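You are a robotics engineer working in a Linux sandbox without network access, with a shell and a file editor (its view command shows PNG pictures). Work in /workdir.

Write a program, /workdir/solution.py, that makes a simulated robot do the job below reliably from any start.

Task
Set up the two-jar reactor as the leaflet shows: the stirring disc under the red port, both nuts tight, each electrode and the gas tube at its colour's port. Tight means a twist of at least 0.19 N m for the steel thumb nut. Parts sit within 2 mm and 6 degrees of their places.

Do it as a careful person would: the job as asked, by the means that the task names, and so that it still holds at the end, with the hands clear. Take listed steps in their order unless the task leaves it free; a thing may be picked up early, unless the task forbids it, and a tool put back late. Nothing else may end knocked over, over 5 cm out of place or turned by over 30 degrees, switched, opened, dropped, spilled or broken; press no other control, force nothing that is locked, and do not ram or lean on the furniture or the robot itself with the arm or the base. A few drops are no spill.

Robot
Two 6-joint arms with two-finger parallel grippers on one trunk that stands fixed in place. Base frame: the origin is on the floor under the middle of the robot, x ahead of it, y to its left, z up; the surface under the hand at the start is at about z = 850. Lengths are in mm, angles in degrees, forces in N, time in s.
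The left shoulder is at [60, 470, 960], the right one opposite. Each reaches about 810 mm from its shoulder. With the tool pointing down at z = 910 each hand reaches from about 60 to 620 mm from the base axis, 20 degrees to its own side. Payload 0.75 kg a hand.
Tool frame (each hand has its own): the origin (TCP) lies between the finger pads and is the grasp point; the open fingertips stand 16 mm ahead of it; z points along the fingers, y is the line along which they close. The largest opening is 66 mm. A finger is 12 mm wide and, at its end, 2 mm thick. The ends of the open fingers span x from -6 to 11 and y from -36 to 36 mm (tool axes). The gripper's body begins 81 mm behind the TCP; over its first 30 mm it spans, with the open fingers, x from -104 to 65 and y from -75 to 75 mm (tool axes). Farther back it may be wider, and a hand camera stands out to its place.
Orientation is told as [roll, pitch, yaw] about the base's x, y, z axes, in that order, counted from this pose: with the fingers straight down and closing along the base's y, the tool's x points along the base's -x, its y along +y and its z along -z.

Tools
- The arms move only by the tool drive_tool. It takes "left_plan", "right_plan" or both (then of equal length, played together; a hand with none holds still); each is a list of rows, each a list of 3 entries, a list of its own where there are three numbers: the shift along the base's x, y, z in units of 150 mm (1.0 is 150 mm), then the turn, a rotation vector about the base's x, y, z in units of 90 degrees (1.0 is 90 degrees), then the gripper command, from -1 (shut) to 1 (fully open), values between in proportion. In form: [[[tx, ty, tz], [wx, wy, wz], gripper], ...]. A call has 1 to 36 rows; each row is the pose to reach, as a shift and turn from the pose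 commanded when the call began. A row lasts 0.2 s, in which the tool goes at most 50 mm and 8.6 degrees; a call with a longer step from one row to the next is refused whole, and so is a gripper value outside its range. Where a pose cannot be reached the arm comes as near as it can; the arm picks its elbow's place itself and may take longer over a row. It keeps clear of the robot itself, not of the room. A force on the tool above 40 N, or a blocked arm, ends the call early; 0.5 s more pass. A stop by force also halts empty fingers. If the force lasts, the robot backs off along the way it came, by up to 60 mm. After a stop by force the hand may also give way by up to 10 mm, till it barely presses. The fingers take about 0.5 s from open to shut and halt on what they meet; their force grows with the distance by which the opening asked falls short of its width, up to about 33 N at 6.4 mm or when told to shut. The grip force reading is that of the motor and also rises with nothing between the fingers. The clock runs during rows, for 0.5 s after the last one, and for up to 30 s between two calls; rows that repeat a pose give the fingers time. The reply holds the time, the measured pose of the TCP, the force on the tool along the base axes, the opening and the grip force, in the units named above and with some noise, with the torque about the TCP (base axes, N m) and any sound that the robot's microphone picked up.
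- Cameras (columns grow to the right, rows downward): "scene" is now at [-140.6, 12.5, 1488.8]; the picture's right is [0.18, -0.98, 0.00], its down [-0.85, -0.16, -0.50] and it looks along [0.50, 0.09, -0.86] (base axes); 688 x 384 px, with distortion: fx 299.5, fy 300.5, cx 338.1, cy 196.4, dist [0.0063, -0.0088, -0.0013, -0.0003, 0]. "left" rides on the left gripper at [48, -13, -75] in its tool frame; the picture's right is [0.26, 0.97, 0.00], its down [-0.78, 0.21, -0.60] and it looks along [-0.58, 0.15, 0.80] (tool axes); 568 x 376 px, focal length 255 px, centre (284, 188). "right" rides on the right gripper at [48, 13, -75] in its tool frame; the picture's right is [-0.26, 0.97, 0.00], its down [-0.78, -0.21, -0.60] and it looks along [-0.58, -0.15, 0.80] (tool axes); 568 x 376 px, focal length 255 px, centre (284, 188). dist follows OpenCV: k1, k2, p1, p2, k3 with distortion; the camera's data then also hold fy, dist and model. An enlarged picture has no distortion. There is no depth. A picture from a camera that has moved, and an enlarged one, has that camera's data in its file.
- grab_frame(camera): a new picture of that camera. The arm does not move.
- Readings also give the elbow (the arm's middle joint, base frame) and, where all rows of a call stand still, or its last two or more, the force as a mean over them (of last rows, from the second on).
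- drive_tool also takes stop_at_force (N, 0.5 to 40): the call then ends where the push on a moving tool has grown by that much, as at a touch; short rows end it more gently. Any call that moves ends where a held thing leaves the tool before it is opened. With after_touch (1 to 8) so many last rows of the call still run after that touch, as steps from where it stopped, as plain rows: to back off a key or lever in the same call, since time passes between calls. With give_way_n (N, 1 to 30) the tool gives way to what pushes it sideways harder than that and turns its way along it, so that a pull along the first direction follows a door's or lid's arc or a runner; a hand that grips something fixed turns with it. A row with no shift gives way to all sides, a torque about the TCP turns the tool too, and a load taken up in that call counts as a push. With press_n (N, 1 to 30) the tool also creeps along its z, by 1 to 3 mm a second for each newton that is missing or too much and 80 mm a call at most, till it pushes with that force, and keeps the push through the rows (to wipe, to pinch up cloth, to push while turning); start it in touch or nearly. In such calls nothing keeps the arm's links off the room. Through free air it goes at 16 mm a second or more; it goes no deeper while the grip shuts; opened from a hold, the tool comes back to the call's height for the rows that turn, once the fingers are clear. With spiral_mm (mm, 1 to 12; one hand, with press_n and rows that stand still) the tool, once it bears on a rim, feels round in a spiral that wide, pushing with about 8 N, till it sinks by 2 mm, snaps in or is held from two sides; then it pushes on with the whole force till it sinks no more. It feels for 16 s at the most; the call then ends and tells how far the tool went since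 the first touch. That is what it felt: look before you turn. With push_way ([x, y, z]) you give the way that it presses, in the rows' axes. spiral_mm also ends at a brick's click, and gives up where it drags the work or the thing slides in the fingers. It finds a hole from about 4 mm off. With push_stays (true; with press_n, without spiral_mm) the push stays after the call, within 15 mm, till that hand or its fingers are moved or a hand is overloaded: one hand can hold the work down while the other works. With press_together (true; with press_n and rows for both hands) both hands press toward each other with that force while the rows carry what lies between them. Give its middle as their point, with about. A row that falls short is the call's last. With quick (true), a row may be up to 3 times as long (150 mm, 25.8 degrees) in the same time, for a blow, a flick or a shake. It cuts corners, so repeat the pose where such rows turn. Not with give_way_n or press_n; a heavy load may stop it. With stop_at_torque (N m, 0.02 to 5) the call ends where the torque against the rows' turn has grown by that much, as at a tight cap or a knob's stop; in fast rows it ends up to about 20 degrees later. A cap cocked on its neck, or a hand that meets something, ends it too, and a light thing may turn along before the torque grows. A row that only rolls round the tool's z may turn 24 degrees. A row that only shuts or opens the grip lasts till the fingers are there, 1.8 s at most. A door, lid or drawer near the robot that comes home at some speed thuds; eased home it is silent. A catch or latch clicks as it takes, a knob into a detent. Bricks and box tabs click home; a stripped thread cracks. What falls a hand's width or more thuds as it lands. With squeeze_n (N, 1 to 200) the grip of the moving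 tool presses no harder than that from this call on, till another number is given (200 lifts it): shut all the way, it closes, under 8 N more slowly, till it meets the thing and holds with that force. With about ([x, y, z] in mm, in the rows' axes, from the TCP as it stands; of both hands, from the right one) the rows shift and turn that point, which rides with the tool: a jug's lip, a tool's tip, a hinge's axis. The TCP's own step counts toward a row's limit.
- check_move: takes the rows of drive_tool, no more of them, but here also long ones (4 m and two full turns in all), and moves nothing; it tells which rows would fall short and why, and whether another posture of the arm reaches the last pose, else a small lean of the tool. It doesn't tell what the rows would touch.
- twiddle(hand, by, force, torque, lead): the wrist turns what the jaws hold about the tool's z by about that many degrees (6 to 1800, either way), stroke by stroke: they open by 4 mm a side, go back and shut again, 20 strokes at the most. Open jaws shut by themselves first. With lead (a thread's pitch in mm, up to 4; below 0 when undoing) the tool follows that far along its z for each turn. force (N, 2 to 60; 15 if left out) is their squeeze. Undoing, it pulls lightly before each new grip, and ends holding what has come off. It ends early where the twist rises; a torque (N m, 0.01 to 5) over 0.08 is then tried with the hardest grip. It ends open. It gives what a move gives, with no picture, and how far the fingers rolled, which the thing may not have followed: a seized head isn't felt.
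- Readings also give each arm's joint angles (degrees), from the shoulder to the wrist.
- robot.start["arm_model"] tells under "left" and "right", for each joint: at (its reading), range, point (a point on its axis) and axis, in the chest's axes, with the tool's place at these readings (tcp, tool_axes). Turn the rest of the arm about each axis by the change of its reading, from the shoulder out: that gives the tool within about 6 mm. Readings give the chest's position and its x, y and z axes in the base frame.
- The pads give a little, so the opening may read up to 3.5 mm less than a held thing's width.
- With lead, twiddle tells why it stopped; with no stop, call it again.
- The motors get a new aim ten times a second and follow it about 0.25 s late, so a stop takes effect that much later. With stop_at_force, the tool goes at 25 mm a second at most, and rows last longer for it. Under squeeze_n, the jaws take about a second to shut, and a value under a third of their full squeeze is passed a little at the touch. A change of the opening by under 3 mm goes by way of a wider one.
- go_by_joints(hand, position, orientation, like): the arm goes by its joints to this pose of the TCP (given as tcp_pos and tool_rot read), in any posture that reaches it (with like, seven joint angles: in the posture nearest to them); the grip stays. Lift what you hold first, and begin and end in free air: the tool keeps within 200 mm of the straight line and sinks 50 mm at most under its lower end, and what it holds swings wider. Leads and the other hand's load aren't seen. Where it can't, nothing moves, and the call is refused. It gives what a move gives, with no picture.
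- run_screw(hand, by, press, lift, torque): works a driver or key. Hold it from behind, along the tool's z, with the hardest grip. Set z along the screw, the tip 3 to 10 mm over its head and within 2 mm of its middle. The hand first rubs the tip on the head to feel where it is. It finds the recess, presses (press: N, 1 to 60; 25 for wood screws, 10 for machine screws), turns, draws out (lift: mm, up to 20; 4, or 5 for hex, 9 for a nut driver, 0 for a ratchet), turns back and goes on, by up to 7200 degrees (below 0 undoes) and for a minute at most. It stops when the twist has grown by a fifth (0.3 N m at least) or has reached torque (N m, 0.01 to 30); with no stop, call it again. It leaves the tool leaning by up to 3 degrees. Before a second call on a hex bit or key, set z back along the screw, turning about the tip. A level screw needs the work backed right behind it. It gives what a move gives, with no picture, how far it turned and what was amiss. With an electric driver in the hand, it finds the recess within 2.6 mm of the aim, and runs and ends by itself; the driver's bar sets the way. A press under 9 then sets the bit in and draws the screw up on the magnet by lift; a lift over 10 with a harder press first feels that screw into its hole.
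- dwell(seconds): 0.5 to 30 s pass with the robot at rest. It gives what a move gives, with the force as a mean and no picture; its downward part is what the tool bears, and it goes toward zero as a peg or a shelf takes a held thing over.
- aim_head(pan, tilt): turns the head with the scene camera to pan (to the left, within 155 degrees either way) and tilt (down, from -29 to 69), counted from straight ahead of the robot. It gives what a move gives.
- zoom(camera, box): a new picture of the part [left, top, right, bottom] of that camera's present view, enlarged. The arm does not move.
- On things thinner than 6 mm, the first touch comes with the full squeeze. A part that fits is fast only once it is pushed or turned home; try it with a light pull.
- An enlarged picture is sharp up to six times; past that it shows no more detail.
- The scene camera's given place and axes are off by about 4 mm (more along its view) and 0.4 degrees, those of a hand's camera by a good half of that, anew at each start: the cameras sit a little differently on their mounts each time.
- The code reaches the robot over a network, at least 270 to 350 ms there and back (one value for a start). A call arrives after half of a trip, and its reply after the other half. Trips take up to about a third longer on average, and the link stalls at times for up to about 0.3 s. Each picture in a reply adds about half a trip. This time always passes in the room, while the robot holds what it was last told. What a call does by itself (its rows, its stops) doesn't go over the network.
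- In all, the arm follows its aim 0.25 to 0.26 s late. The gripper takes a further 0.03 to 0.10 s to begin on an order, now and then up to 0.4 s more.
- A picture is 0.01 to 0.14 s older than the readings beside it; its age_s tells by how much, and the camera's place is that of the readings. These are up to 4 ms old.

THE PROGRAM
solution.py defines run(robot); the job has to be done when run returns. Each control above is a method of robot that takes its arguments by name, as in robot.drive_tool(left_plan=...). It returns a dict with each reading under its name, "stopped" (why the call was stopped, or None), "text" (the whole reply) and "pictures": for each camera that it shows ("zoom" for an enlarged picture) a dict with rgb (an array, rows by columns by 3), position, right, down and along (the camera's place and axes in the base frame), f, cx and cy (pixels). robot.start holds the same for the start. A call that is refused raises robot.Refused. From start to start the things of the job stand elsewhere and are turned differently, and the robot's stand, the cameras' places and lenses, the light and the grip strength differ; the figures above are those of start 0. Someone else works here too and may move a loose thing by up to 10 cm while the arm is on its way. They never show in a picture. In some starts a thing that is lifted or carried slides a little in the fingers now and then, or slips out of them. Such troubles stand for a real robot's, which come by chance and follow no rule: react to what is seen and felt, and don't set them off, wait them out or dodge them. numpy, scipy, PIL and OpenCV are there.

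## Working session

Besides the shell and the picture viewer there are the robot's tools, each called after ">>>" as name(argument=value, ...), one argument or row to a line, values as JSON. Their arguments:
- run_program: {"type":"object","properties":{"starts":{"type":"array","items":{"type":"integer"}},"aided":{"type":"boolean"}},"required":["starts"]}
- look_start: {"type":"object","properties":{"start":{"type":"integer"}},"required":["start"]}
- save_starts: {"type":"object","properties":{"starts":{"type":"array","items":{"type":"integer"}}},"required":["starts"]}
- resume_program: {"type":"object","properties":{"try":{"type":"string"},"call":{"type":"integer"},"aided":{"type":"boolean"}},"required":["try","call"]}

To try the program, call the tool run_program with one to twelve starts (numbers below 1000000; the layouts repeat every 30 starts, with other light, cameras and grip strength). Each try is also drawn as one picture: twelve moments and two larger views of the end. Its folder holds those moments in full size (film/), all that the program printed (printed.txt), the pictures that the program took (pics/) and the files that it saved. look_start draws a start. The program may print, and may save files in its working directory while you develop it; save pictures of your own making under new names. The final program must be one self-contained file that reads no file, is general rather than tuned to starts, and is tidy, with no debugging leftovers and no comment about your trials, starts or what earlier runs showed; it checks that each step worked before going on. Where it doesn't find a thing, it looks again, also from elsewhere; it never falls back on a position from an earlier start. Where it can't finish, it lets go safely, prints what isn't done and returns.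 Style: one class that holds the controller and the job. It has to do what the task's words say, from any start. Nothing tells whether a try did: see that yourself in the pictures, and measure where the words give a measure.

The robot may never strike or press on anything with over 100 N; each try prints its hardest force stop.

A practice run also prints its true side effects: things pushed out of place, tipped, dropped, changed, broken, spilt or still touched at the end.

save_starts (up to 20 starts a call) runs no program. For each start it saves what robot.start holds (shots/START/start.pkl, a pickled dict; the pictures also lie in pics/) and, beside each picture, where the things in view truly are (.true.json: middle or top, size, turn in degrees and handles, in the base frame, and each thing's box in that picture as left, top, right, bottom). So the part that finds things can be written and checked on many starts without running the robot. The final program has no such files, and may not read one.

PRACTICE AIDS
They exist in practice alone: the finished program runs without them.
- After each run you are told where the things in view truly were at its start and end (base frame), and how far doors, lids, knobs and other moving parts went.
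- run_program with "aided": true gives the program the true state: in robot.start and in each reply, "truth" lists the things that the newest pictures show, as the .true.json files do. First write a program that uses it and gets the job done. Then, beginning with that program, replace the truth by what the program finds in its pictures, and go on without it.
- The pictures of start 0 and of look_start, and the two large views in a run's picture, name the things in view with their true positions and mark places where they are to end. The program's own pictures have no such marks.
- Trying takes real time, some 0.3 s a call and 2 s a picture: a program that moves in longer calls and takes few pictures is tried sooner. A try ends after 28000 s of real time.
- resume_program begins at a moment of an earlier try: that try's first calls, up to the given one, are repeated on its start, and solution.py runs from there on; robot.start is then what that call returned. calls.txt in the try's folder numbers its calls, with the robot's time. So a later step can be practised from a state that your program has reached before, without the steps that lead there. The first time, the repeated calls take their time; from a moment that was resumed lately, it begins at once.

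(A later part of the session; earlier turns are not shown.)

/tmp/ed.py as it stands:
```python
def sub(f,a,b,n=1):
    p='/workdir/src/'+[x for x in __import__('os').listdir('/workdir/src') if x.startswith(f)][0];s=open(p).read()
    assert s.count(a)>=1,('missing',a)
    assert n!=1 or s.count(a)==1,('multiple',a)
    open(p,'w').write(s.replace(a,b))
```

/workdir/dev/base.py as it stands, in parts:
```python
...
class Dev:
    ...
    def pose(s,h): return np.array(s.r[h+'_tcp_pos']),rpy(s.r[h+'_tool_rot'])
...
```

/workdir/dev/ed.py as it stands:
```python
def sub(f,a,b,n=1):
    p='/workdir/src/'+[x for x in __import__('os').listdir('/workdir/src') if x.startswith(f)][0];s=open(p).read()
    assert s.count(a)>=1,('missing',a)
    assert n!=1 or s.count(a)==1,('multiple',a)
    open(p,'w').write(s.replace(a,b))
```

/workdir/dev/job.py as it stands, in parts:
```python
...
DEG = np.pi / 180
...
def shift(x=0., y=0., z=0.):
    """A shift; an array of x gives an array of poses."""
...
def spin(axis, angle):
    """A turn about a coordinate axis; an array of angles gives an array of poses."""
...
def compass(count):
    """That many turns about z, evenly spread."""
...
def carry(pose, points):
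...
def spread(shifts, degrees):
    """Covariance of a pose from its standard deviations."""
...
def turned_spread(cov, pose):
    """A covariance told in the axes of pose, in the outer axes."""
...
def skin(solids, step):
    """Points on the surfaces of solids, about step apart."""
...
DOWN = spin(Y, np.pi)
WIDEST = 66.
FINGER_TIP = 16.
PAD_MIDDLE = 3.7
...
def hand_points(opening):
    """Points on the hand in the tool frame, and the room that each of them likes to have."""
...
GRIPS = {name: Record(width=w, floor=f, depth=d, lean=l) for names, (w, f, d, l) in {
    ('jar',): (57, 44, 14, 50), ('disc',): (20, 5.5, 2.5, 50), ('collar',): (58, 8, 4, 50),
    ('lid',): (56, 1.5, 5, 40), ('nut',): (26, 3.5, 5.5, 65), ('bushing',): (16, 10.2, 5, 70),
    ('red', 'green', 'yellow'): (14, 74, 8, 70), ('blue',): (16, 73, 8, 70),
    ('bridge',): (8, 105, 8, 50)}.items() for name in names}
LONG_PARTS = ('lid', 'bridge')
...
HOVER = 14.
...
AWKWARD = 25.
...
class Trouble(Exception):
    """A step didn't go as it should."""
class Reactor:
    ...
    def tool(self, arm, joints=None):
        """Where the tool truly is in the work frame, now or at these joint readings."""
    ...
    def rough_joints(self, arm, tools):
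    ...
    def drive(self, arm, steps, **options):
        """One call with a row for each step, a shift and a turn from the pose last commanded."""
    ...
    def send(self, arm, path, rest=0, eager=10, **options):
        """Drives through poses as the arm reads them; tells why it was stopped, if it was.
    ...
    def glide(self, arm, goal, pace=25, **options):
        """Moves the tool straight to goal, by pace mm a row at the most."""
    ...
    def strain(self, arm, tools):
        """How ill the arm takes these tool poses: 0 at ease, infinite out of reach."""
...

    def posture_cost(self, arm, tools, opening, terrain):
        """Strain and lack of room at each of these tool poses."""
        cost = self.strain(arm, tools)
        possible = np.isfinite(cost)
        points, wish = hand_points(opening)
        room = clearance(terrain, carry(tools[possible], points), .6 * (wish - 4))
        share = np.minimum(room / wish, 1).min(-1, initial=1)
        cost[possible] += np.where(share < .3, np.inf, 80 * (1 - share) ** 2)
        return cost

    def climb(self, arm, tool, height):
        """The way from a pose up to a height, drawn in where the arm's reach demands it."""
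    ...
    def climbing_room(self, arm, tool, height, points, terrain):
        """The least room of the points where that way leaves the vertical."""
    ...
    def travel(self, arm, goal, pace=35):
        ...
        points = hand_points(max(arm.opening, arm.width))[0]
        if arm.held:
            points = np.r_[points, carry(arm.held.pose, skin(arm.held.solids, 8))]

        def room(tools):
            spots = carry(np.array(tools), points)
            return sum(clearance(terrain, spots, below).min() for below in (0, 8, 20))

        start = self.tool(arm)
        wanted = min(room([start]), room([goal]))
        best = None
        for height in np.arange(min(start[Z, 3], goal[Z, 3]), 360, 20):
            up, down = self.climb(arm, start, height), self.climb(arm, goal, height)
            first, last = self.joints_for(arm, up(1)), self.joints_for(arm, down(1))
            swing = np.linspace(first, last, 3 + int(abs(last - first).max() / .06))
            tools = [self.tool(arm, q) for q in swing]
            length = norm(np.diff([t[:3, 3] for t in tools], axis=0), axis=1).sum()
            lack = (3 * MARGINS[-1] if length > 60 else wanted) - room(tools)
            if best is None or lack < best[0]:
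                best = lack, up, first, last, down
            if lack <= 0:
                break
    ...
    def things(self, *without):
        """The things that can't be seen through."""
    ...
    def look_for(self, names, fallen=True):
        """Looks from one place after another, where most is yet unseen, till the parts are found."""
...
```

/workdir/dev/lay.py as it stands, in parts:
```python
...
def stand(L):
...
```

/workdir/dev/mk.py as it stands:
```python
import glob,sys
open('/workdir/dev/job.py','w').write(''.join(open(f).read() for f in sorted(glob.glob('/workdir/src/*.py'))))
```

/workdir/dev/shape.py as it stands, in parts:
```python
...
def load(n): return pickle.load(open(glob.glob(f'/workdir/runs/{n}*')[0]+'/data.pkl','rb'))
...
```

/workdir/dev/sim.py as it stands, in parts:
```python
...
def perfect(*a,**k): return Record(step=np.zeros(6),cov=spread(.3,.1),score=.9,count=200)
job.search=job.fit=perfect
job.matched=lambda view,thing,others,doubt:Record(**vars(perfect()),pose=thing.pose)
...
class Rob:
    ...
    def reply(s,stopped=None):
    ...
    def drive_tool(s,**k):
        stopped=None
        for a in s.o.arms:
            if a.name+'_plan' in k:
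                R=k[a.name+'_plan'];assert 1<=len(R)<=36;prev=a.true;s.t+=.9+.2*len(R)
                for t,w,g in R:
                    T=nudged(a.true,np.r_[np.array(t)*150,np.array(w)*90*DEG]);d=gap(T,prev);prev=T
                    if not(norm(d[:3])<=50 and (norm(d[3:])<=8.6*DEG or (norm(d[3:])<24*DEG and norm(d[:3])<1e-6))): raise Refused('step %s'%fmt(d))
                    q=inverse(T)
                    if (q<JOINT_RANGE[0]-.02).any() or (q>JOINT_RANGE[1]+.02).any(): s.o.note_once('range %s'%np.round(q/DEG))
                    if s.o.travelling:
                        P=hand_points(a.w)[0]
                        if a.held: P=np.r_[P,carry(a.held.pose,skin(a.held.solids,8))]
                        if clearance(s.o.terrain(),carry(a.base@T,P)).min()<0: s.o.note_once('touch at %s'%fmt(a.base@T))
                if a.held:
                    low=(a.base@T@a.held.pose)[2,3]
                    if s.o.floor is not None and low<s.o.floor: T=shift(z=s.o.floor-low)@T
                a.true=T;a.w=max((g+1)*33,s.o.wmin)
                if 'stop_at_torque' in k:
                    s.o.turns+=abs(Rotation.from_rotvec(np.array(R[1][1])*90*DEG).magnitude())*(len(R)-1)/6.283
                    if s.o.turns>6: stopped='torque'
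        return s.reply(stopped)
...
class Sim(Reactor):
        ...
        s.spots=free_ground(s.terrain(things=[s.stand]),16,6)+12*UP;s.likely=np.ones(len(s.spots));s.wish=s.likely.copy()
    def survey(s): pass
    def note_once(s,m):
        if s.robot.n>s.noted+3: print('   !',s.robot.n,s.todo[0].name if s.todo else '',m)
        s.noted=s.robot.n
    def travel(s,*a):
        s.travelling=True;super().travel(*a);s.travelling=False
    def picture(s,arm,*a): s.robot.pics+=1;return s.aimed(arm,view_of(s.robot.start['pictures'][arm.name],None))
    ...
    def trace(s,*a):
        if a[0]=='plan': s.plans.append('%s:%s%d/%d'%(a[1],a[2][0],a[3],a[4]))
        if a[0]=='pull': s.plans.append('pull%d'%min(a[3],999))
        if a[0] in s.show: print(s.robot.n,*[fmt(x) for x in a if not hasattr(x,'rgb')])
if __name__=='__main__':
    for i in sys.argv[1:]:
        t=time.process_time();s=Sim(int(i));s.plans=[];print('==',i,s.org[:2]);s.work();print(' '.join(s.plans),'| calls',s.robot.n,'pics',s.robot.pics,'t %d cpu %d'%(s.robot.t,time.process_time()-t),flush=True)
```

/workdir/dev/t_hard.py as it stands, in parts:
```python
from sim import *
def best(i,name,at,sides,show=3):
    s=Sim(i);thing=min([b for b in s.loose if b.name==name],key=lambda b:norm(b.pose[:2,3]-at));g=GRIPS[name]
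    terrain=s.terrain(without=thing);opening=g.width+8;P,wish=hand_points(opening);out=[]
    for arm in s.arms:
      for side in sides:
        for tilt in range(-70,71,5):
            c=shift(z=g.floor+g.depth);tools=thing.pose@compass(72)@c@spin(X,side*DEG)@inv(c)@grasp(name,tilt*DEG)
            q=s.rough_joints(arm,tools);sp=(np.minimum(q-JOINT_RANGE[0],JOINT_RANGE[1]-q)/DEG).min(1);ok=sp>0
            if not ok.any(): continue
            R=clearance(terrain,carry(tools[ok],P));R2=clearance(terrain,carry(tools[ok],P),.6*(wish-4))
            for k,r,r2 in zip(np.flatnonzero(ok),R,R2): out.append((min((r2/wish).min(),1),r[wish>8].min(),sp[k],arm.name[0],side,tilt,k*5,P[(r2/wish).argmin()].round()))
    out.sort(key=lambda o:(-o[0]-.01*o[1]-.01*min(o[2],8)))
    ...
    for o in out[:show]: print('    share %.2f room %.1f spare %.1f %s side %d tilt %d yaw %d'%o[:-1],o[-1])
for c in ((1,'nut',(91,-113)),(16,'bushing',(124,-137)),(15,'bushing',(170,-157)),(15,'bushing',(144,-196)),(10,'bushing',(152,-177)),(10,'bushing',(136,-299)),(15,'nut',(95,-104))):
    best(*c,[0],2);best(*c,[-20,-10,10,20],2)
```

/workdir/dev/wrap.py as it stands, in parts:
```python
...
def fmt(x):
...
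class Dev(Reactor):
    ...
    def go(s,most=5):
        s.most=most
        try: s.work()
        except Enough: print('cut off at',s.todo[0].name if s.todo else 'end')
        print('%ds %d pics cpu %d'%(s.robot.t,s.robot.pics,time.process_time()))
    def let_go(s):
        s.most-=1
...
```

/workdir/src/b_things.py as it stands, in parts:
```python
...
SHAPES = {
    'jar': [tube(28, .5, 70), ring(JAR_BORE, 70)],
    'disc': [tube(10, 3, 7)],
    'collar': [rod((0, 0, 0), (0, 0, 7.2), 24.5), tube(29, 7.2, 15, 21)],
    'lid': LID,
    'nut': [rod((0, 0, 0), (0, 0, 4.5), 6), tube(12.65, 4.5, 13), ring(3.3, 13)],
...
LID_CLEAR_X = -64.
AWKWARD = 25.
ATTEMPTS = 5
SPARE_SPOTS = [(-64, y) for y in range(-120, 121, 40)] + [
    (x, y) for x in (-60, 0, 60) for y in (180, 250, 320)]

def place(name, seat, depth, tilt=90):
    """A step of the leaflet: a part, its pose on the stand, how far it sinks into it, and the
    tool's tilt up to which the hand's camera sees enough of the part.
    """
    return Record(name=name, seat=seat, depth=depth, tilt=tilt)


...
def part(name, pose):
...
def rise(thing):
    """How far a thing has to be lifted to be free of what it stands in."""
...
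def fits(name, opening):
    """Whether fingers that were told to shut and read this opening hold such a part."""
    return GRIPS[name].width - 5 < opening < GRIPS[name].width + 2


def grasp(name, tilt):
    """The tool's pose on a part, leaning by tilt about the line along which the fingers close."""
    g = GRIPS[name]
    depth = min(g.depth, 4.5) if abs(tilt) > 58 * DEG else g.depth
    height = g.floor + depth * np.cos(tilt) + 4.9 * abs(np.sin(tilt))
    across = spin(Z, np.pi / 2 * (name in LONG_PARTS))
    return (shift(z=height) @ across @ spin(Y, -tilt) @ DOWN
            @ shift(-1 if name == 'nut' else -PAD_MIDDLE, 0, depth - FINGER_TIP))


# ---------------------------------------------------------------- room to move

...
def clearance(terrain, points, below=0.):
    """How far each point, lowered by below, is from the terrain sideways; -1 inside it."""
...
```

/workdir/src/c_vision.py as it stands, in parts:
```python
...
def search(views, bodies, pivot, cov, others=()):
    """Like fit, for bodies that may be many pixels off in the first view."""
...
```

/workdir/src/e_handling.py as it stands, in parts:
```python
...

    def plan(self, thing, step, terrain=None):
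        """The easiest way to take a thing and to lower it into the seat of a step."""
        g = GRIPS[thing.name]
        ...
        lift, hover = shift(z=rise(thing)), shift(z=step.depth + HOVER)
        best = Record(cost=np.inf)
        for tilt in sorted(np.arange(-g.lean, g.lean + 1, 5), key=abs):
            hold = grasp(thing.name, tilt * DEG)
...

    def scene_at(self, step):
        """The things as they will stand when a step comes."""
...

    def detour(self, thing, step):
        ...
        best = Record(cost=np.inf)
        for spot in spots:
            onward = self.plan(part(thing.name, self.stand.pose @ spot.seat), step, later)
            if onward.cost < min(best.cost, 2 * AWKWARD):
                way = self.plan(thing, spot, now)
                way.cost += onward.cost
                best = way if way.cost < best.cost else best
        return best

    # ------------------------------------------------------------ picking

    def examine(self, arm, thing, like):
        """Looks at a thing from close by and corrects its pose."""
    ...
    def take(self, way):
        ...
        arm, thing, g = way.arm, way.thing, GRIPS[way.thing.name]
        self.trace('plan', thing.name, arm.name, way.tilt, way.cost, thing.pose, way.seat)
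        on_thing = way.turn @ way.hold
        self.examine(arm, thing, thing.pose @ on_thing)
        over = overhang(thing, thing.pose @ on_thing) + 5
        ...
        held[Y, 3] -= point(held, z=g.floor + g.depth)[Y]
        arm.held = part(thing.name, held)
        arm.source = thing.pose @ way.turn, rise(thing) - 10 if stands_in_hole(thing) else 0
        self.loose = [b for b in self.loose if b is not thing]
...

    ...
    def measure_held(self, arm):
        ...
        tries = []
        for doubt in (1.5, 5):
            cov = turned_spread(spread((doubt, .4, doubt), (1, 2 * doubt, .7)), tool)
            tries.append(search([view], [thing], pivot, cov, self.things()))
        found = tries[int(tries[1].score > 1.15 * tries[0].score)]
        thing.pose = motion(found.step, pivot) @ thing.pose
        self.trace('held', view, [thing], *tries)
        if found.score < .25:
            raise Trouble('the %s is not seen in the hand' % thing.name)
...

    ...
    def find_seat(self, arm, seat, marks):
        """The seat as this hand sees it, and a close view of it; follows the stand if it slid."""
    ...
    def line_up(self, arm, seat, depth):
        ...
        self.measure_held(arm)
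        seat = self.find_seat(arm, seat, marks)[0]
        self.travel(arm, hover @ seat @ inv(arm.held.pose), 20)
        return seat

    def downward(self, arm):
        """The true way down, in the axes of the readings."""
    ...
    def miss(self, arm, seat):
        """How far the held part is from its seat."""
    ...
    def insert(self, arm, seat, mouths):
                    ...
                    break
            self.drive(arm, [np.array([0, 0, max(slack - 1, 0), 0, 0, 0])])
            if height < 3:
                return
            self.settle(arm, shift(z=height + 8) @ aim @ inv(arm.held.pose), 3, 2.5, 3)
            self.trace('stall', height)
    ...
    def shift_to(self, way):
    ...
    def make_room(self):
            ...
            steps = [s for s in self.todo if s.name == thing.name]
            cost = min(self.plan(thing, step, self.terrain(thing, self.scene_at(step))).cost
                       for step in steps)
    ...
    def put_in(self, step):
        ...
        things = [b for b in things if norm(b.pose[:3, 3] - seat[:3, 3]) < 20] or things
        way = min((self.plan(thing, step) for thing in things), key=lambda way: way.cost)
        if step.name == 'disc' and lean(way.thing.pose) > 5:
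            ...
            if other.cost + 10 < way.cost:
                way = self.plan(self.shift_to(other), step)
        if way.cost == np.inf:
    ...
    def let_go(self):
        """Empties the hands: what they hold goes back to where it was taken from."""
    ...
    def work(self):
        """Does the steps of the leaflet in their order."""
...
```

```bash
cd /workdir/dev; python3 - <<'E'
from ed import sub
import re
sub('b','''def place(name, seat, depth, tilt=90):
    """A step of the leaflet: a part, its pose on the stand, how far it sinks into it, and the
    tool's tilt up to which the hand's camera sees enough of the part.
    """
    return Record(name=name, seat=seat, depth=depth, tilt=tilt)
''','''def place(name, seat, depth, tilt=90):
    """A step of the leaflet: a part, its pose on the stand, how far it sinks into it, and the
    tool's tilt up to which the hand's camera sees enough of the part.
    """
    return Record(name=name, seat=seat, depth=depth, tilt=tilt, cost=0)
''')
sub('b','''def grasp(name, tilt):
    """The tool's pose on a part, leaning by tilt about the line along which the fingers close."""
    g = GRIPS[name]
    depth = min(g.depth, 4.5) if abs(tilt) > 58 * DEG else g.depth
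    height = g.floor + depth * np.cos(tilt) + 4.9 * abs(np.sin(tilt))
    across = spin(Z, np.pi / 2 * (name in LONG_PARTS))
    return (shift(z=height) @ across @ spin(Y, -tilt) @ DOWN
            @ shift(-1 if name == 'nut' else -PAD_MIDDLE, 0, depth - FINGER_TIP))
''','''def grasp(name, tilt, sway):
    """The tool's pose on a part: the line along which the fingers close slopes by sway, and the
    tool leans about that line by tilt.
    """
    g = GRIPS[name]
    depth = min(g.depth, 4.5) if abs(tilt) > 58 * DEG else g.depth
    height = g.floor + depth * np.cos(tilt) + 4.9 * abs(np.sin(tilt)) - 2 * abs(np.sin(sway))
    across = spin(Z, np.pi / 2 * (name in LONG_PARTS))
    return (shift(z=height) @ across @ spin(X, sway) @ spin(Y, -tilt) @ DOWN
            @ shift(-1 if name == 'nut' else -PAD_MIDDLE, 0, depth - FINGER_TIP))


def holds(name, sways):
    """The grasps on a part with their costs, the most upright first."""
    lean = GRIPS[name].lean
    return sorted((Record(pose=turn @ grasp(name, tilt * DEG, sway * DEG), tilt=tilt, sway=sway,
                          cost=(tilt / 15) ** 2 + abs(sway) / 2)
                   for tilt in range(-lean, lean + 1, 5) for sway in sways
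                   for turn in compass(2 if name == 'lid' else 1)), key=lambda hold: hold.cost)
''')
sub('b',"return GRIPS[name].width - 5 < opening < GRIPS[name].width + 2","return GRIPS[name].width - 5 < opening < GRIPS[name].width + 2.5")
sub('b',"AWKWARD = 25.\n","AWKWARD = 25.\nSWAYS = (0, -8, 8, -16, 16, -24, 24)\n")
s=open('../src/e_handling.py').read()
a=s.index("    def plan(self");b=s.index("    def scene_at(")
s=s[:a]+'''    def easiest(self, arm, tools, lift, costs, points, terrain):
        """The least cost of these tool poses, with the way up from them, and its index."""
        options = [(np.inf, 0)]
        for k in np.argsort(costs)[:3]:
            if costs[k] < min(options)[0]:
                room = self.climbing_room(arm, lift @ tools[k], 330, points, terrain)
                if room > 0:
                    options.append((costs[k] + np.interp(room, [0, 9], [40, 0]), k))
        return min(options)

    def plan(self, thing, steps, terrain=None, sways=(0,)):
        """The easiest way to take a thing and to lower it into the seat of one of the steps."""
        name, depth = thing.name, steps[0].depth
        terrain = terrain or self.terrain(without=thing)
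        count = {'lid': 1, 'bridge': 2}.get(name, 24)
        turns = compass(count * (3 if any(sways) else 1))
        seats = np.concatenate([step.seat @ compass(count) for step in steps])
        extras = np.repeat([step.cost for step in steps], count)
        extras = extras + self.unrest * self.dice.random(len(extras))
        low = shift(z=depth + 5 if name == 'disc' and depth else 0)
        lift, hover = shift(z=rise(thing)), shift(z=depth + HOVER)
        opening = min(GRIPS[name].width + 10, WIDEST)
        best = Record(cost=np.inf)
        for hold in holds(name, sways):
            picks, places = thing.pose @ turns @ hold.pose, self.stand.pose @ seats @ hold.pose
            points = np.r_[hand_points(opening)[0], carry(inv(hold.pose), skin(thing.solids, 8))]
            for arm in self.arms:
                cost = hold.cost + 4 * max(hold.tilt - steps[0].tilt, 0)
                if cost + extras.min() >= best.cost:
                    continue
                costs = (self.posture_cost(arm, picks, opening, terrain)
                         + self.strain(arm, lift @ picks) / 2)
                costs[cost + extras.min() + costs >= best.cost] = np.inf
                taking, i = self.easiest(arm, picks, lift, costs, points, terrain)
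                if taking == np.inf:
                    continue
                costs = (self.posture_cost(arm, low @ places, opening - 4, terrain)
                         + self.strain(arm, hover @ places) + extras)
                giving, j = self.easiest(arm, places, hover, costs, points, terrain)
                if cost + taking + giving < best.cost:
                    best = Record(arm=arm, thing=thing, cost=cost + taking + giving, hold=hold,
                                  turn=turns[i], seat=seats[j], depth=depth, opening=opening)
        return best

'''+s[b:]
a=s.index("        best = Record(cost=np.inf)\n        for spot in spots:");b=s.index("    # ------------------------------------------------------------ picking")
s=s[:a]+'''        for spot in spots:
            spot.cost = self.plan(part(thing.name, self.stand.pose @ spot.seat), [step], later).cost
        spots = sorted(spots, key=lambda spot: spot.cost)[:8]
        if not spots or spots[0].cost > 2 * AWKWARD:
            return Record(cost=np.inf)
        way = self.plan(thing, spots, now)
        if way.cost > spots[0].cost + AWKWARD and thing.name in ('nut', 'bushing'):
            way = self.plan(thing, spots, now, SWAYS)
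        return way

'''+s[b:]
open('../src/e_handling.py','w').write(s)
sub('e',"self.trace('plan', thing.name, arm.name, way.tilt, way.cost, thing.pose, way.seat)","self.trace('plan', thing.name, arm.name, way.hold.tilt, way.cost, thing.pose, way.seat, way.hold.sway)")
sub('e',"on_thing = way.turn @ way.hold\n","on_thing = way.turn @ way.hold.pose\n")
sub('e',"        arm.held = part(thing.name, held)\n","        arm.held, arm.sway = part(thing.name, held), abs(way.hold.sway)\n")
sub('e',"self.plan(thing, step, self.terrain(thing, self.scene_at(step))).cost","self.plan(thing, [step], self.terrain(thing, self.scene_at(step))).cost")
sub('e',"(self.plan(thing, step) for thing in things)","(self.plan(thing, [step]) for thing in things)")
sub('e',"way = self.plan(self.shift_to(other), step)","way = self.plan(self.shift_to(other), [step])")
sub('e','''        for doubt in (1.5, 5):
            cov = turned_spread(spread((doubt, .4, doubt), (1, 2 * doubt, .7)), tool)
            tries.append(search([view], [thing], pivot, cov, self.things()))
        found = tries[int(tries[1].score > 1.15 * tries[0].score)]
''','''        for slide, turn in ((1.5, 3), (5, 10), (4, 25)):
            cov = spread((slide, .4 + arm.sway / 20, slide), (1 + arm.sway / 2, turn, .7))
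            tries.append(search([view], [thing], pivot, turned_spread(cov, tool), self.things()))
            found = tries[np.argmax([t.score / 1.15 ** k for k, t in enumerate(tries)])]
            if len(tries) > 1 and found.score > .5:
                break
''')
sub('e',"if found.score < .25:","if found.score < .3:")
sub('d','''        start = self.tool(arm)
        wanted =''','''        start = self.tool(arm)
        if arm.opening > arm.width + 3 and room([start]) < 9:
            opening, arm.opening = arm.opening, arm.width
            self.glide(arm, self.climb(arm, start, start[Z, 3] + 35)(1))
            start, arm.opening = self.tool(arm), opening
        wanted =''')
# jar spiral
sub('e','''            self.drive(arm, [np.array([0, 0, max(slack - 1, 0), 0, 0, 0])])
            if height < 3:
                return
''','''            if arm.held.name == 'jar' and 3 < height < mouths[0] + 2:
                self.send(arm, [arm.read] * 2, press_n=4, spiral_mm=3, push_way=self.downward(arm))
                height, slack = self.miss(arm, seat)[Z] - 1, 0
                self.trace('spiral', self.miss(arm, aim), self.reply['stopped'])
            self.drive(arm, [np.array([0, 0, max(slack - 1, 0), 0, 0, 0])])
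            if height < 3:
                return
''')
sub('e','''        seat = self.find_seat(arm, seat, marks)[0]
''','''        seat = self.find_seat(arm, seat, marks)[0]
        if self.strain(arm, (shift(z=-2) @ hover @ seat @ inv(arm.held.pose))[None], 4)[0] == np.inf:
            raise Trouble('the %s has turned too far in the fingers' % arm.held.name)
''') if 0 else None
import pickle
from wrap import *
DB=pickle.load(open('db.pkl','rb'));o,L=DB[13];L=[x for x in L if not(x[0]=='bushing' and x[1][0,3]<-90)]+[('nut',shift(76,-124))];DB[13]=o,L;pickle.dump(DB,open('db.pkl','wb'))
s=open('sim.py').read().replace("'%s:%s%d/%d'%(a[1],a[2][0],a[3],a[4])","'%s:%s%d%s/%d'%(a[1][:3],a[2][0],a[3],'s%d'%a[7] if a[7] else '',a[4])")
s=s.replace("    def survey(s): pass","    def survey(s): pass\n    def look_for(s,*a): pass\n    def let_go(s): raise KeyboardInterrupt").replace("s.work();print(","\n        try: s.work()\n        except KeyboardInterrupt: pass\n        print(")
open('sim.py','w').write(s)
E
python3 mk.py; (timeout 560 python3 sim.py 1 13 16 > /tmp/s1.log 2>&1 &) ; timeout 560 python3 sim.py 15 10 3 > /tmp/s2.log 2>&1; sleep 5; cat /tmp/s1.log /tmp/s2.log | cut -c1-400
```

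```text
== 1 [435.0  60.0]
   ! 26 jar touch at [-66.7 -21.4 28.0 178.4 24.4 179.4]
   ! 51 jar touch at [-69.8 -115.9 16.7 177.5 44.4 177.9]
   ! 186 collar touch at [43.3 68.1 97.4 178.5 -0.5 -105.4]
   ! 365 bushing range [49.0 46.0 29.0  0.0 98.0 -0.0]
   ! 487 bushing range [ 49.0  46.0  30.0  -0.0  97.0 -28.0]
The reactor is set up.
pull3 pull2 bus:l25/5 nut:l45/28 jar:l20/1 jar:l0/0 dis:l0/0 col:l20/2 col:l0/0 lid:r-40/16 nut:l-10/1 nut:r20/1 bus:l5/0 bus:l10/0 bus:l20/2 gre:r35/13 gre:l30/7 red:r-60/17 yel:r30/4 blu:r40/22 bri:r-50/15 | calls 810 pics 162 t 1371 cpu 82
== 13 [435.0  10.0]
   ! 16 jar touch at [-69.6 -13.2 19.5 178.4 24.5 179.4]
Mishap: there is no way to take the nut.
nut:l25/5 jar:l30/4 jar:l10/0 dis:l10/0 col:l30/4 col:l10/0 lid:r-25/8 nut:l10/0 | calls 290 pics 66 t 502 cpu 49
== 16 [385.0 110.0]
   ! 151 collar touch at [-30.5 -31.8 108.3 178.7 -4.0 -105.1]
   ! 364 bushing range [-55.0  46.0  28.0  -0.0 102.0  -0.0]
   ! 450 bushing range [-55.0  46.0  28.0   0.0 101.0 -27.0]
The reactor is set up.
pull2 pull3 bus:l20s24/39 nut:l-30/5 jar:l0/0 jar:l0/0 dis:l0/0 col:l-5/0 col:l0/0 lid:r-40/12 nut:l-5/0 nut:l15/1 bus:l0/0 bus:l5/0 bus:l5/0 gre:l-55/15 red:r-60/21 yel:r30/7 blu:r-60/40 bri:r-50/18 | calls 715 pics 156 t 1243 cpu 75
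== 15 [435.0 -40.0]
   ! 58 jar touch at [163.8 -175.2 56.9 169.7 29.1 -112.1]
   ! 65 jar touch at [-73.4 -5.0 26.6 161.8 38.3 153.8]
   ! 183 disc touch at [-4.7 76.3 101.2 -179.6 19.6 107.3]
   ! 278 nut range [-47.0  46.0  29.0  -0.0 102.0  -0.0]
   ! 364 nut range [-48.0  46.0  29.0   0.0 102.0 -27.0]
The reactor is set up.
pull4 pull3 pull4 pull2 nut:r-5s-8/15 bus:r40s16/23 bus:r10s-8/46 jar:l40/7 jar:l20/2 dis:l20/1 col:l40/7 col:l20/1 lid:r-20/2 nut:l-30/4 nut:r10/1 bus:l25/2 bus:l20/1 bus:r5/0 gre:r-35/15 red:r30/8 yel:r15/1 blu:r-20/2 bri:r-35/5 | calls 771 pics 170 t 1342 cpu 97
== 10 [435.0  60.0]
   ! 26 jar touch at [-72.3 -76.4 17.6 177.8 44.4 178.3]
   ! 52 jar touch at [-69.5 -24.8 15.1 -164.9 9.3 -87.4]
   ! 183 collar touch at [43.1 67.8 98.3 178.6 -0.6 -105.5]
   ! 363 bushing range [49.0 46.0 29.0  0.0 98.0 -0.0]
   ! 485 bushing range [ 49.0  46.0  30.0  -0.0  97.0 -27.0]
Mishap: there is no way to take the bushing.
pull4 pull2 nut:l45/18 bus:r10s-16/67 jar:l20/1 jar:l0/0 dis:l0/0 col:l20/2 col:l0/0 lid:r-40/16 nut:l15/1 nut:r20/1 bus:l5/0 bus:l5/0 | calls 548 pics 108 t 954 cpu 75
== 3 [385.0 -40.0]
   ! 139 disc touch at [-5.9 73.6 102.7 -179.8 19.2 106.4]
   ! 335 nut touch at [82.7 105.4 48.8 -179.1 35.0 89.9]
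The reactor is set up.
pull3 pull4 pull3 nut:r-10/1 jar:l35/5 jar:l15/1 dis:l15/1 col:l35/5 col:l15/1 lid:r10/0 nut:l25/2 nut:l40/17 bus:l15/1 bus:l10/0 bus:r-15/2 gre:r30/4 red:r30/4 yel:r10/0 blu:r-10/0 bri:r25/3 | calls 719 pics 154 t 1228 cpu 67
```

```bash
cd /workdir/dev; python3 - <<'E'
s=open('sim.py').read()
s=s.replace("""if clearance(s.o.terrain(),carry(a.base@T,P)).min()<0: s.o.note_once('touch at %s'%fmt(a.base@T))""","""c=clearance(s.o.terrain(),carry(a.base@T,P))
                        if c.min()<0: s.o.note_once('touch at %s pt %s -> %s from %s to %s in %s'%(fmt(a.base@T),fmt(P[c.argmin()]),fmt(carry(a.base@T,P)[c.argmin()]),fmt(a.base@a.true),fmt(s.o.goal),'/'.join(f.name for f in traceback.extract_stack()[-9:-4])))""")
s=s.replace("s.travelling=True;","s.travelling=True;s.goal=a[1];").replace("from wrap import *","from wrap import *\nimport traceback")
s=s.replace("(q<JOINT_RANGE[0]-.02).any()","(q<JOINT_RANGE[0]-.09).any()")
open('sim.py','w').write(s)
E
(timeout 560 python3 sim.py 1 > /tmp/s1.log 2>&1 &) ; timeout 560 python3 sim.py 15  > /tmp/s2.log 2>&1; sleep 2; cat /tmp/s1.log /tmp/s2.log | grep touch| cut -c1-400
```

```text
   ! 26 jar touch at [-66.7 -21.4 28.0 178.4 24.4 179.4] pt [10.8 5.3 26.2] -> [-65.7 -15.3 -0.2] from [102.4 1.6 78.4 179.6 26.6 135.0] to [-65.3 -25.0 42.3 -180.0 25.0 -180.0] in make_room/shift_to/set_down/line_up/travel
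   ! 51 jar touch at [-69.8 -115.9 16.7 177.5 44.4 177.9] pt [8.6 -12.5 16.0] -> [-64.8 -127.9 -1.1] from [-67.4 -123.6 49.4 -177.5 45.5 -178.5] to [-68.5 -120.0 33.0 -180.0 45.0 179.7] in make_room/shift_to/set_down/line_up/travel
   ! 186 collar touch at [43.3 68.1 97.4 178.5 -0.5 -105.4] pt [1.2 28.5 16.0] -> [15.1 74.5 82.2] from [95.0 369.8 57.1 -179.9 0.4 178.4] to [45.5 68.8 112.2 179.9 -1.2 -105.2] in put_in/shift_to/set_down/line_up/travel
   ! 58 jar touch at [163.8 -175.2 56.9 169.7 29.1 -112.1] pt [18.6 53.2 -24.0] -> [107.0 -187.0 76.8] from [161.9 -194.3 87.8 179.1 19.4 -105.5] to [172.1 -162.6 44.9 159.5 38.2 -123.0] in make_room/shift_to/take/take/travel
   ! 65 jar touch at [-73.4 -5.0 26.6 161.8 38.3 153.8] pt [14.9 0.9 24.4] -> [-67.4 1.5 -0.5] from [-64.7 0.2 55.4 157.1 37.9 150.2] to [-69.0 -2.1 40.9 159.5 38.2 152.0] in make_room/shift_to/set_down/line_up/travel
   ! 183 disc touch at [-4.7 76.3 101.2 -179.6 19.6 107.3] pt [8.6 -10.8 16.0] -> [-15.9 75.7 83.3] from [1.6 49.3 138.8 -179.1 21.9 135.1] to [-6.2 75.1 82.8 180.0 20.0 105.0] in persist/put_in/accept/sighting/travel
```

```bash
cd /workdir/dev; sed -i 's/^job.search=job.fit=perfect/job.search=job.fit=perfect;job.FRICTION_LAG=np.zeros(6)/' sim.py; python3 - <<'E'
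s=open('t_hard.py').read()
s=s.replace("c=shift(z=g.floor+g.depth);tools=thing.pose@compass(72)@c@spin(X,side*DEG)@inv(c)@grasp(name,tilt*DEG)","tools=shift(*thing.pose[:3,3])@compass(72)@shift(z=up)@grasp(name,tilt*DEG,side*DEG)").replace("show=3):","show=3,up=0,extra=8):").replace("g.width+8","g.width+extra")
s=s[:s.index("for c in ((1")]+'''
if __name__=='__main__':
  for c in ((13,'nut',(76,-124)),(10,'bushing',(152,-177))):
    best(*c,[0],2);best(*c,range(-24,25,4),3);best(*c,range(-24,25,4),3,2,6);best(*c,[-60,-50,-40,-32,32,40,50,60],3,2)
'''
open('t_hard.py','w').write(s)
E
python3 t_hard.py
```

```text
13 nut [  76.0 -124.0    0.0] sides [0]
    share -0.08 room -1.0 spare 7.2 l side 0 tilt -55 yaw 115 [ 18.0  63.0 -81.0]
    share -0.09 room -1.0 spare 8.7 r side 0 tilt 55 yaw 320 [ 15.0 -24.0 -59.0]
13 nut [  76.0 -124.0    0.0] sides range(-24, 25, 4)
    share -0.08 room -1.0 spare 8.4 r side 8 tilt 10 yaw 270 [ 18.0 -63.0 -81.0]
    share -0.08 room -1.0 spare 7.5 r side -12 tilt -20 yaw 100 [-18.0  52.0 -81.0]
    share -0.08 room -1.0 spare 7.4 r side -8 tilt -10 yaw 90 [-18.0  63.0 -81.0]
13 nut [  76.0 -124.0    0.0] sides range(-24, 25, 4)
    share -0.08 room -1.0 spare 9.7 r side -16 tilt -20 yaw 95 [ -6.0  52.0 -81.0]
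    share -0.08 room -1.0 spare 8.4 r side -16 tilt -15 yaw 85 [ -6.0  52.0 -81.0]
    share -0.08 room -1.0 spare 12.2 r side -16 tilt -15 yaw 90 [ -6.0  52.0 -81.0]
13 nut [  76.0 -124.0    0.0] sides [-60, -50, -40, -32, 32, 40, 50, 60]
    share -0.25 room 6.0 spare 2.5 l side -40 tilt 35 yaw 330 [-1.0 17.0 16.0]
    share -0.25 room -1.0 spare 10.8 r side -60 tilt -70 yaw 140 [-1.0 17.0 16.0]
    share -0.25 room -1.0 spare 13.5 r side -60 tilt -70 yaw 145 [-1.0 17.0 16.0]
10 bushing [ 153.0 -177.0   -6.0] sides [0]
    share -0.08 room -1.0 spare 8.7 r side 0 tilt -65 yaw 270 [ -18.0  -75.0 -105.0]
    share -0.08 room -1.0 spare 9.9 r side 0 tilt -60 yaw 270 [ -18.0  -75.0 -105.0]
10 bushing [ 153.0 -177.0   -6.0] sides range(-24, 25, 4)
    share 0.00 room 0.0 spare 4.0 r side -16 tilt -5 yaw 175 [-33.0  38.0 -93.0]
    share -0.08 room -1.0 spare 9.0 r side -24 tilt -10 yaw 180 [-33.0  16.0 -93.0]
    share -0.08 room -1.0 spare 13.2 r side -24 tilt -5 yaw 175 [-33.0  27.0 -81.0]
10 bushing [ 153.0 -177.0   -6.0] sides range(-24, 25, 4)
    share 0.12 room 1.5 spare 2.5 r side -20 tilt 0 yaw 170 [-18.0  75.0 -93.0]
    share 0.00 room 0.0 spare 3.7 r side -16 tilt -5 yaw 175 [-33.0  38.0 -93.0]
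    share -0.08 room 4.5 spare 2.9 r side 24 tilt 50 yaw 80 [ 18.0  63.0 -81.0]
10 bushing [ 153.0 -177.0   -6.0] sides [-60, -50, -40, -32, 32, 40, 50, 60]
    share 0.12 room 4.5 spare 0.7 r side -40 tilt 35 yaw 145 [-82.0   0.0 -86.0]
    share 0.12 room 3.0 spare 1.5 r side -40 tilt 30 yaw 150 [-72.0  10.0 -86.0]
    share 0.00 room 0.0 spare 2.7 r side -40 tilt 25 yaw 155 [-72.0   0.0 -86.0]
```

```bash
cd /workdir/dev; cat > t_hard2.py <<'E'
from sim import *
from scipy.spatial import cKDTree
def best(i,name,at,sides,tilts,show=4,up=0,extra=8,lim=32):
    s=Sim(i);thing=min([b for b in s.loose if b.name==name],key=lambda b:norm(b.pose[:2,3]-at));g=GRIPS[name]
    terrain=s.terrain(without=thing);opening=g.width+extra;P,wish=hand_points(opening);out=[]
    O=[b for b in [s.board,s.stand,*s.shades,*s.loose] if b is not thing and b.name!='rack'];Q=[carry(b.pose,skin([x for x in b.solids if x is not MAT],1.2)) for b in O];lab=np.concatenate([[b.name]*len(q) for b,q in zip(O,Q)]);Q=np.vstack(Q);tree=cKDTree(Q)
    low=JOINT_RANGE[0].copy();low[2]=lim*DEG
    for arm in s.arms:
      for side in sides:
        for tilt in tilts:
            tools=shift(*thing.pose[:3,3])@compass(72)@shift(z=up)@grasp(name,tilt*DEG,side*DEG)
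            q=s.rough_joints(arm,tools);sp=(np.minimum(q-low,JOINT_RANGE[1]-q)/DEG).min(1);ok=sp>0
            if not ok.any(): continue
            R=clearance(terrain,carry(tools[ok],P)).min(1)
            for k in np.flatnonzero(ok)[R>=0]:
                W=carry(tools[k],P);d,j=tree.query(W,distance_upper_bound=20);m=d.argmin()
                out.append((d[m],sp[k],arm.name[0],side,tilt,k*5,lab[j[m]],fmt(P[m]),fmt(W[m])))
    out.sort(key=lambda o:-o[0]-.1*min(o[1],8))
    print(i,name,thing.pose[:3,3].round(),'up',up,'lim',lim,len(out))
    for o in out[:show]: print('    d %.1f spare %.1f %s side %d tilt %d yaw %d %s %s %s'%o)
for c in ((13,'nut',(76,-124)),(10,'bushing',(152,-177))):
    for up,lim in ((0,32),(3,32),(3,24)): best(*c,range(-32,33,4),range(-70,71,5),3,up,7,lim)
E
time python3 t_hard2.py
```

```text
13 nut [  76.0 -124.0    0.0] up 0 lim 32 0
13 nut [  76.0 -124.0    0.0] up 3 lim 32 1
    d 1.3 spare 1.4 r side 4 tilt 10 yaw 275 stand [18.0 -63.5 -93.0] [3.0 -95.5 106.9]
13 nut [  76.0 -124.0    0.0] up 3 lim 24 5
    d 2.4 spare 5.7 r side 4 tilt 10 yaw 270 stand [18.0 -75.0 -81.0] [-4.9 -91.4 94.3]
    d 2.0 spare 4.6 r side -4 tilt -10 yaw 90 stand [-18.0 75.0 -81.0] [-4.9 -89.4 94.0]
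    d 2.1 spare 0.0 r side -4 tilt -10 yaw 85 stand [-6.0 75.0 -81.0] [-2.7 -94.2 96.1]
10 bushing [ 153.0 -177.0   -6.0] up 0 lim 32 5
    d 3.7 spare 2.8 r side -20 tilt 0 yaw 170 board [-18.0 75.0 -81.0] [113.6 -274.0 69.3]
    d 1.8 spare 3.9 r side -24 tilt 5 yaw 165 board [-18.0 75.0 -93.0] [111.7 -281.7 74.6]
    d 1.2 spare 4.0 r side -16 tilt -5 yaw 175 yellow [-33.0 38.0 -92.8] [101.7 -237.3 94.9]
10 bushing [ 153.0 -177.0   -6.0] up 3 lim 32 12
    d 3.7 spare 2.3 r side -20 tilt 0 yaw 170 board [-18.0 75.0 -81.0] [113.6 -274.0 72.3]
    d 3.3 spare 0.0 r side 32 tilt 55 yaw 80 bushing [65.0 -11.5 -92.0] [146.2 -297.6 14.4]
    d 3.2 spare 0.5 r side 20 tilt 50 yaw 85 board [18.0 63.5 -81.0] [102.8 -253.0 80.4]
10 bushing [ 153.0 -177.0   -6.0] up 3 lim 24 31
    d 5.0 spare 0.2 r side 24 tilt 35 yaw 70 board [65.0 23.0 -92.0] [114.4 -279.7 67.6]
    d 3.7 spare 6.9 r side -20 tilt 0 yaw 170 board [-18.0 75.0 -81.0] [113.6 -274.0 72.3]
    d 3.8 spare 1.3 r side -32 tilt 25 yaw 150 yellow [-60.8 21.0 -86.0] [98.1 -236.9 99.3]
real	0m25.030s
user	0m26.553s
sys	0m0.376s
```

```bash
cd /workdir; ls runs/024_start0/film; python3 - <<'E'
import cv2,glob
fs=sorted(glob.glob('runs/024_start0/film/*.png'));print([cv2.imread(f).shape for f in fs][:14])
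E
grep -n "zoom.*scene" runs/0*/calls.log | awk -F: '{print $1}' | uniq -c | sort -k1 -n | tail -4
```

```text
00_0s.png
01_45s.png
02_114s.png
03_174s.png
04_246s.png
05_375s.png
06_584s.png
07_805s.png
08_1048s.png
09_1227s.png
10_1437s.png
11_1603s.png
[(400, 640, 3), (400, 640, 3), (400, 640, 3), (400, 640, 3), (400, 640, 3), (400, 640, 3), (400, 640, 3), (400, 640, 3), (400, 640, 3), (400, 640, 3), (400, 640, 3), (400, 640, 3)]
      1 runs/025_start3/calls.log
      1 runs/025_start7/calls.log
      1 runs/025_start8/calls.log
      1 runs/025_start9/calls.log
```

View /workdir/runs/024_start0/film.png

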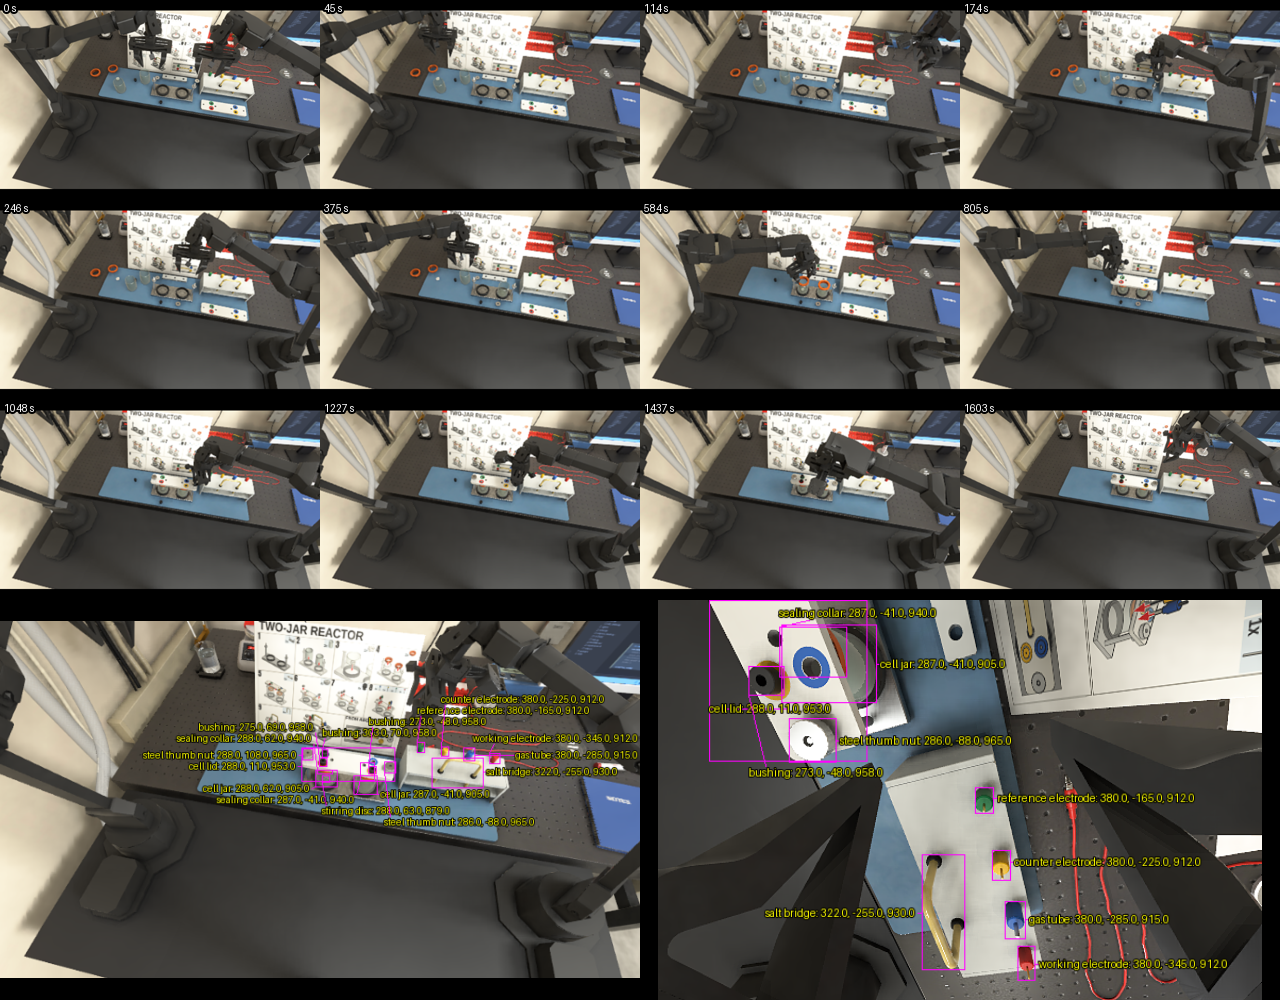

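```bash
cd /workdir/dev; python3 - <<'E'
from ed import sub
s=open('../src/b_things.py').read()
a=s.index("def grasp(");b=s.index("# ---------------------------------------------------------------- room to move")
s=s[:a]+'''def grasp(name, floor, tilt, sway):
    """The tool's pose on a part, with the fingertips down to floor: the line along which they
    close slopes by sway, and the tool leans about that line by tilt.
    """
    depth = min(GRIPS[name].depth, 4.5) if abs(tilt) > 58 * DEG else GRIPS[name].depth
    height = floor + depth * np.cos(tilt) + 4.9 * abs(np.sin(tilt))
    across = spin(Z, np.pi / 2 * (name in LONG_PARTS))
    return (shift(z=height) @ across @ spin(X, sway) @ spin(Y, -tilt) @ DOWN
            @ shift(-1 if name == 'nut' else -PAD_MIDDLE, 0, depth - FINGER_TIP))


def holds(name, tight):
    """The grasps on a part, the most upright first; in a tight spot, by its very top and aslant."""
    g, top = GRIPS[name], skin(SHAPES[name], 8)[:, Z].max()
    options = []
    for sway in range(-24, 25, 4) if tight else (0,):
        floor = top - 4.3 - g.width / 2 * abs(np.sin(sway * DEG)) if tight else g.floor
        options += [Record(pose=turn @ grasp(name, floor, tilt * DEG, sway * DEG), tilt=tilt,
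                           sway=sway, cost=(tilt / 15) ** 2 + abs(sway) / 2 + 5 * tight)
                    for tilt in range(-g.lean, g.lean + 1, 5)
                    for turn in compass(2 if name == 'lid' else 1)]
    return sorted(options, key=lambda hold: hold.cost)


'''+s[b:]
open('../src/b_things.py','w').write(s)
sub('b',"SWAYS = (0, -8, 8, -16, 16, -24, 24)\n","")
sub('d','''    def posture_cost(self, arm, tools, opening, terrain):
        """Strain and lack of room at each of these tool poses."""
        cost = self.strain(arm, tools)
        possible = np.isfinite(cost)
        points, wish = hand_points(opening)
        room = clearance(terrain, carry(tools[possible], points), .6 * (wish - 4))
        share = np.minimum(room / wish, 1).min(-1, initial=1)
        cost[possible] += np.where(share < .3, np.inf, 80 * (1 - share) ** 2)
        return cost
''','''    def posture_cost(self, arm, tools, opening, terrain, tight=False):
        """Strain and lack of room at each of these tool poses; in a tight spot any room will do."""
        cost = self.strain(arm, tools)
        possible = np.isfinite(cost)
        points, wish = hand_points(opening)
        points = carry(tools[possible], points)
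        share = (clearance(terrain, points, .6 * (wish - 4)) / wish).min(-1, initial=1)
        lack = np.where(share < .3, np.inf, 80 * (1 - share) ** 2)
        if tight:
            room = clearance(terrain, points).min(-1, initial=9)
            lack = np.minimum(lack, np.where(room < 0, np.inf, 160 - 12 * room))
        cost[possible] += lack
        return cost
''')
sub('e',"terrain=None, sways=(0,)):","terrain=None, tight=False):")
sub('e',"compass(count * (3 if any(sways) else 1))","compass(72 if tight else count)")
sub('e',"opening = min(GRIPS[name].width + 10, WIDEST)","opening = min(GRIPS[name].width + (7 if tight else 10), WIDEST)")
sub('e',"holds(name, sways)","holds(name, tight)")
sub('e',"self.posture_cost(arm, picks, opening, terrain)\n","self.posture_cost(arm, picks, opening, terrain, tight)\n")
sub('e',"way = self.plan(thing, spots, now, SWAYS)","way = min(way, self.plan(thing, spots, now, True), key=lambda way: way.cost)")
sub('e',"""                if room > 0:
                    options.append((costs[k] + np.interp(room, [0, 9], [40, 0]), k))""","""                if room >= 0:
                    options.append((costs[k] + np.interp(room, [0, 1.5, 9], [90, 35, 0]), k))""")
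E
python3 mk.py; (timeout 560 python3 sim.py 13 16 1 > /tmp/s1.log 2>&1 &) ; timeout 560 python3 sim.py 10 15 > /tmp/s2.log 2>&1; sleep 25; cat /tmp/s1.log /tmp/s2.log | cut -c1-330
```

```text
== 13 [435.0  10.0]
   ! 14 jar touch at [70.8 -108.1 66.4 -175.0 48.5 113.1] pt [18.6 -53.2 -24.0] -> [10.8 -97.0 71.4] from [59.4 -61.9 81.6 180.0 40.0 105.0] to [74.0 -116.9 43.9 -173.8 49.8 114.8] in make_room/shift_to/take/take/travel
The reactor is set up.
nut:l25/5 nut:l50s-4/200 jar:l30/4 jar:l10/0 dis:l10/0 col:l30/4 col:l10/0 lid:r-25/8 nut:l10/0 nut:r15/1 bus:l15/1 bus:l10/0 bus:r15/1 gre:r25/15 gre:l-40/12 red:r-50/11 yel:r25/2 blu:r35/7 bri:r-45/9 | calls 568 pics 154 t 1052 cpu 76
== 16 [385.0 110.0]
The reactor is set up.
pull2 pull3 bus:l30s24/41 nut:l-30/5 jar:l0/0 jar:l0/0 dis:l0/0 col:l-5/0 col:l0/0 lid:r-40/12 nut:l-5/0 nut:l15/1 bus:l0/0 bus:l5/0 bus:l5/0 gre:l-55/15 red:r-60/21 yel:r30/7 blu:r-60/40 bri:r-50/18 | calls 563 pics 156 t 1053 cpu 77
== 10 [435.0  60.0]
Mishap: there is no way to take the bushing.
pull4 pull2 nut:l45/18 bus:r10s-12/62 jar:l20/1 jar:l0/0 dis:l0/0 col:l20/2 col:l0/0 lid:r-40/16 nut:l15/1 nut:r20/1 bus:l5/0 bus:l5/0 | calls 418 pics 108 t 776 cpu 77
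== 15 [435.0 -40.0]
   ! 29 jar touch at [89.8 -105.0 66.1 -171.2 24.7 148.7] pt [-6.8 -42.0 1.0] -> [71.5 -142.6 73.8] from [65.6 -87.9 99.0 -180.0 20.0 150.0] to [93.1 -101.8 46.1 -171.2 24.7 148.7] in make_room/shift_to/take/take/travel
   ! 56 jar touch at [139.7 -210.0 91.2 176.2 13.7 -101.0] pt [3.7 33.0 16.0] -> [106.3 -203.8 76.9] from [139.9 -213.8 102.5 -180.0 10.0 -105.0] to [146.5 -199.9 44.3 170.3 34.6 -85.6] in make_room/shift_to/take/take/travel
   ! 132 disc touch at [-6.2 75.1 102.8 180.0 20.0 105.0] pt [15.6 13.9 -16.0] -> [2.1 98.2 112.5] from [-0.8 52.8 121.0 180.0 20.0 135.0] to [-6.2 75.1 82.8 180.0 20.0 105.0] in persist/put_in/accept/sighting/travel
The reactor is set up.
pull4 pull3 pull2 pull4 nut:r25s-8/19 bus:r40s20/25 bus:r35s8/46 jar:l40/7 jar:l20/2 dis:l20/1 col:l40/7 col:l20/1 lid:r-20/2 nut:l-30/4 nut:r10/1 bus:l25/2 bus:l20/1 bus:r5/0 gre:r-35/15 red:r30/8 yel:r15/1 blu:r-20/2 bri:r-35/5 | calls 589 pics 170 t 1109 cpu 99
```

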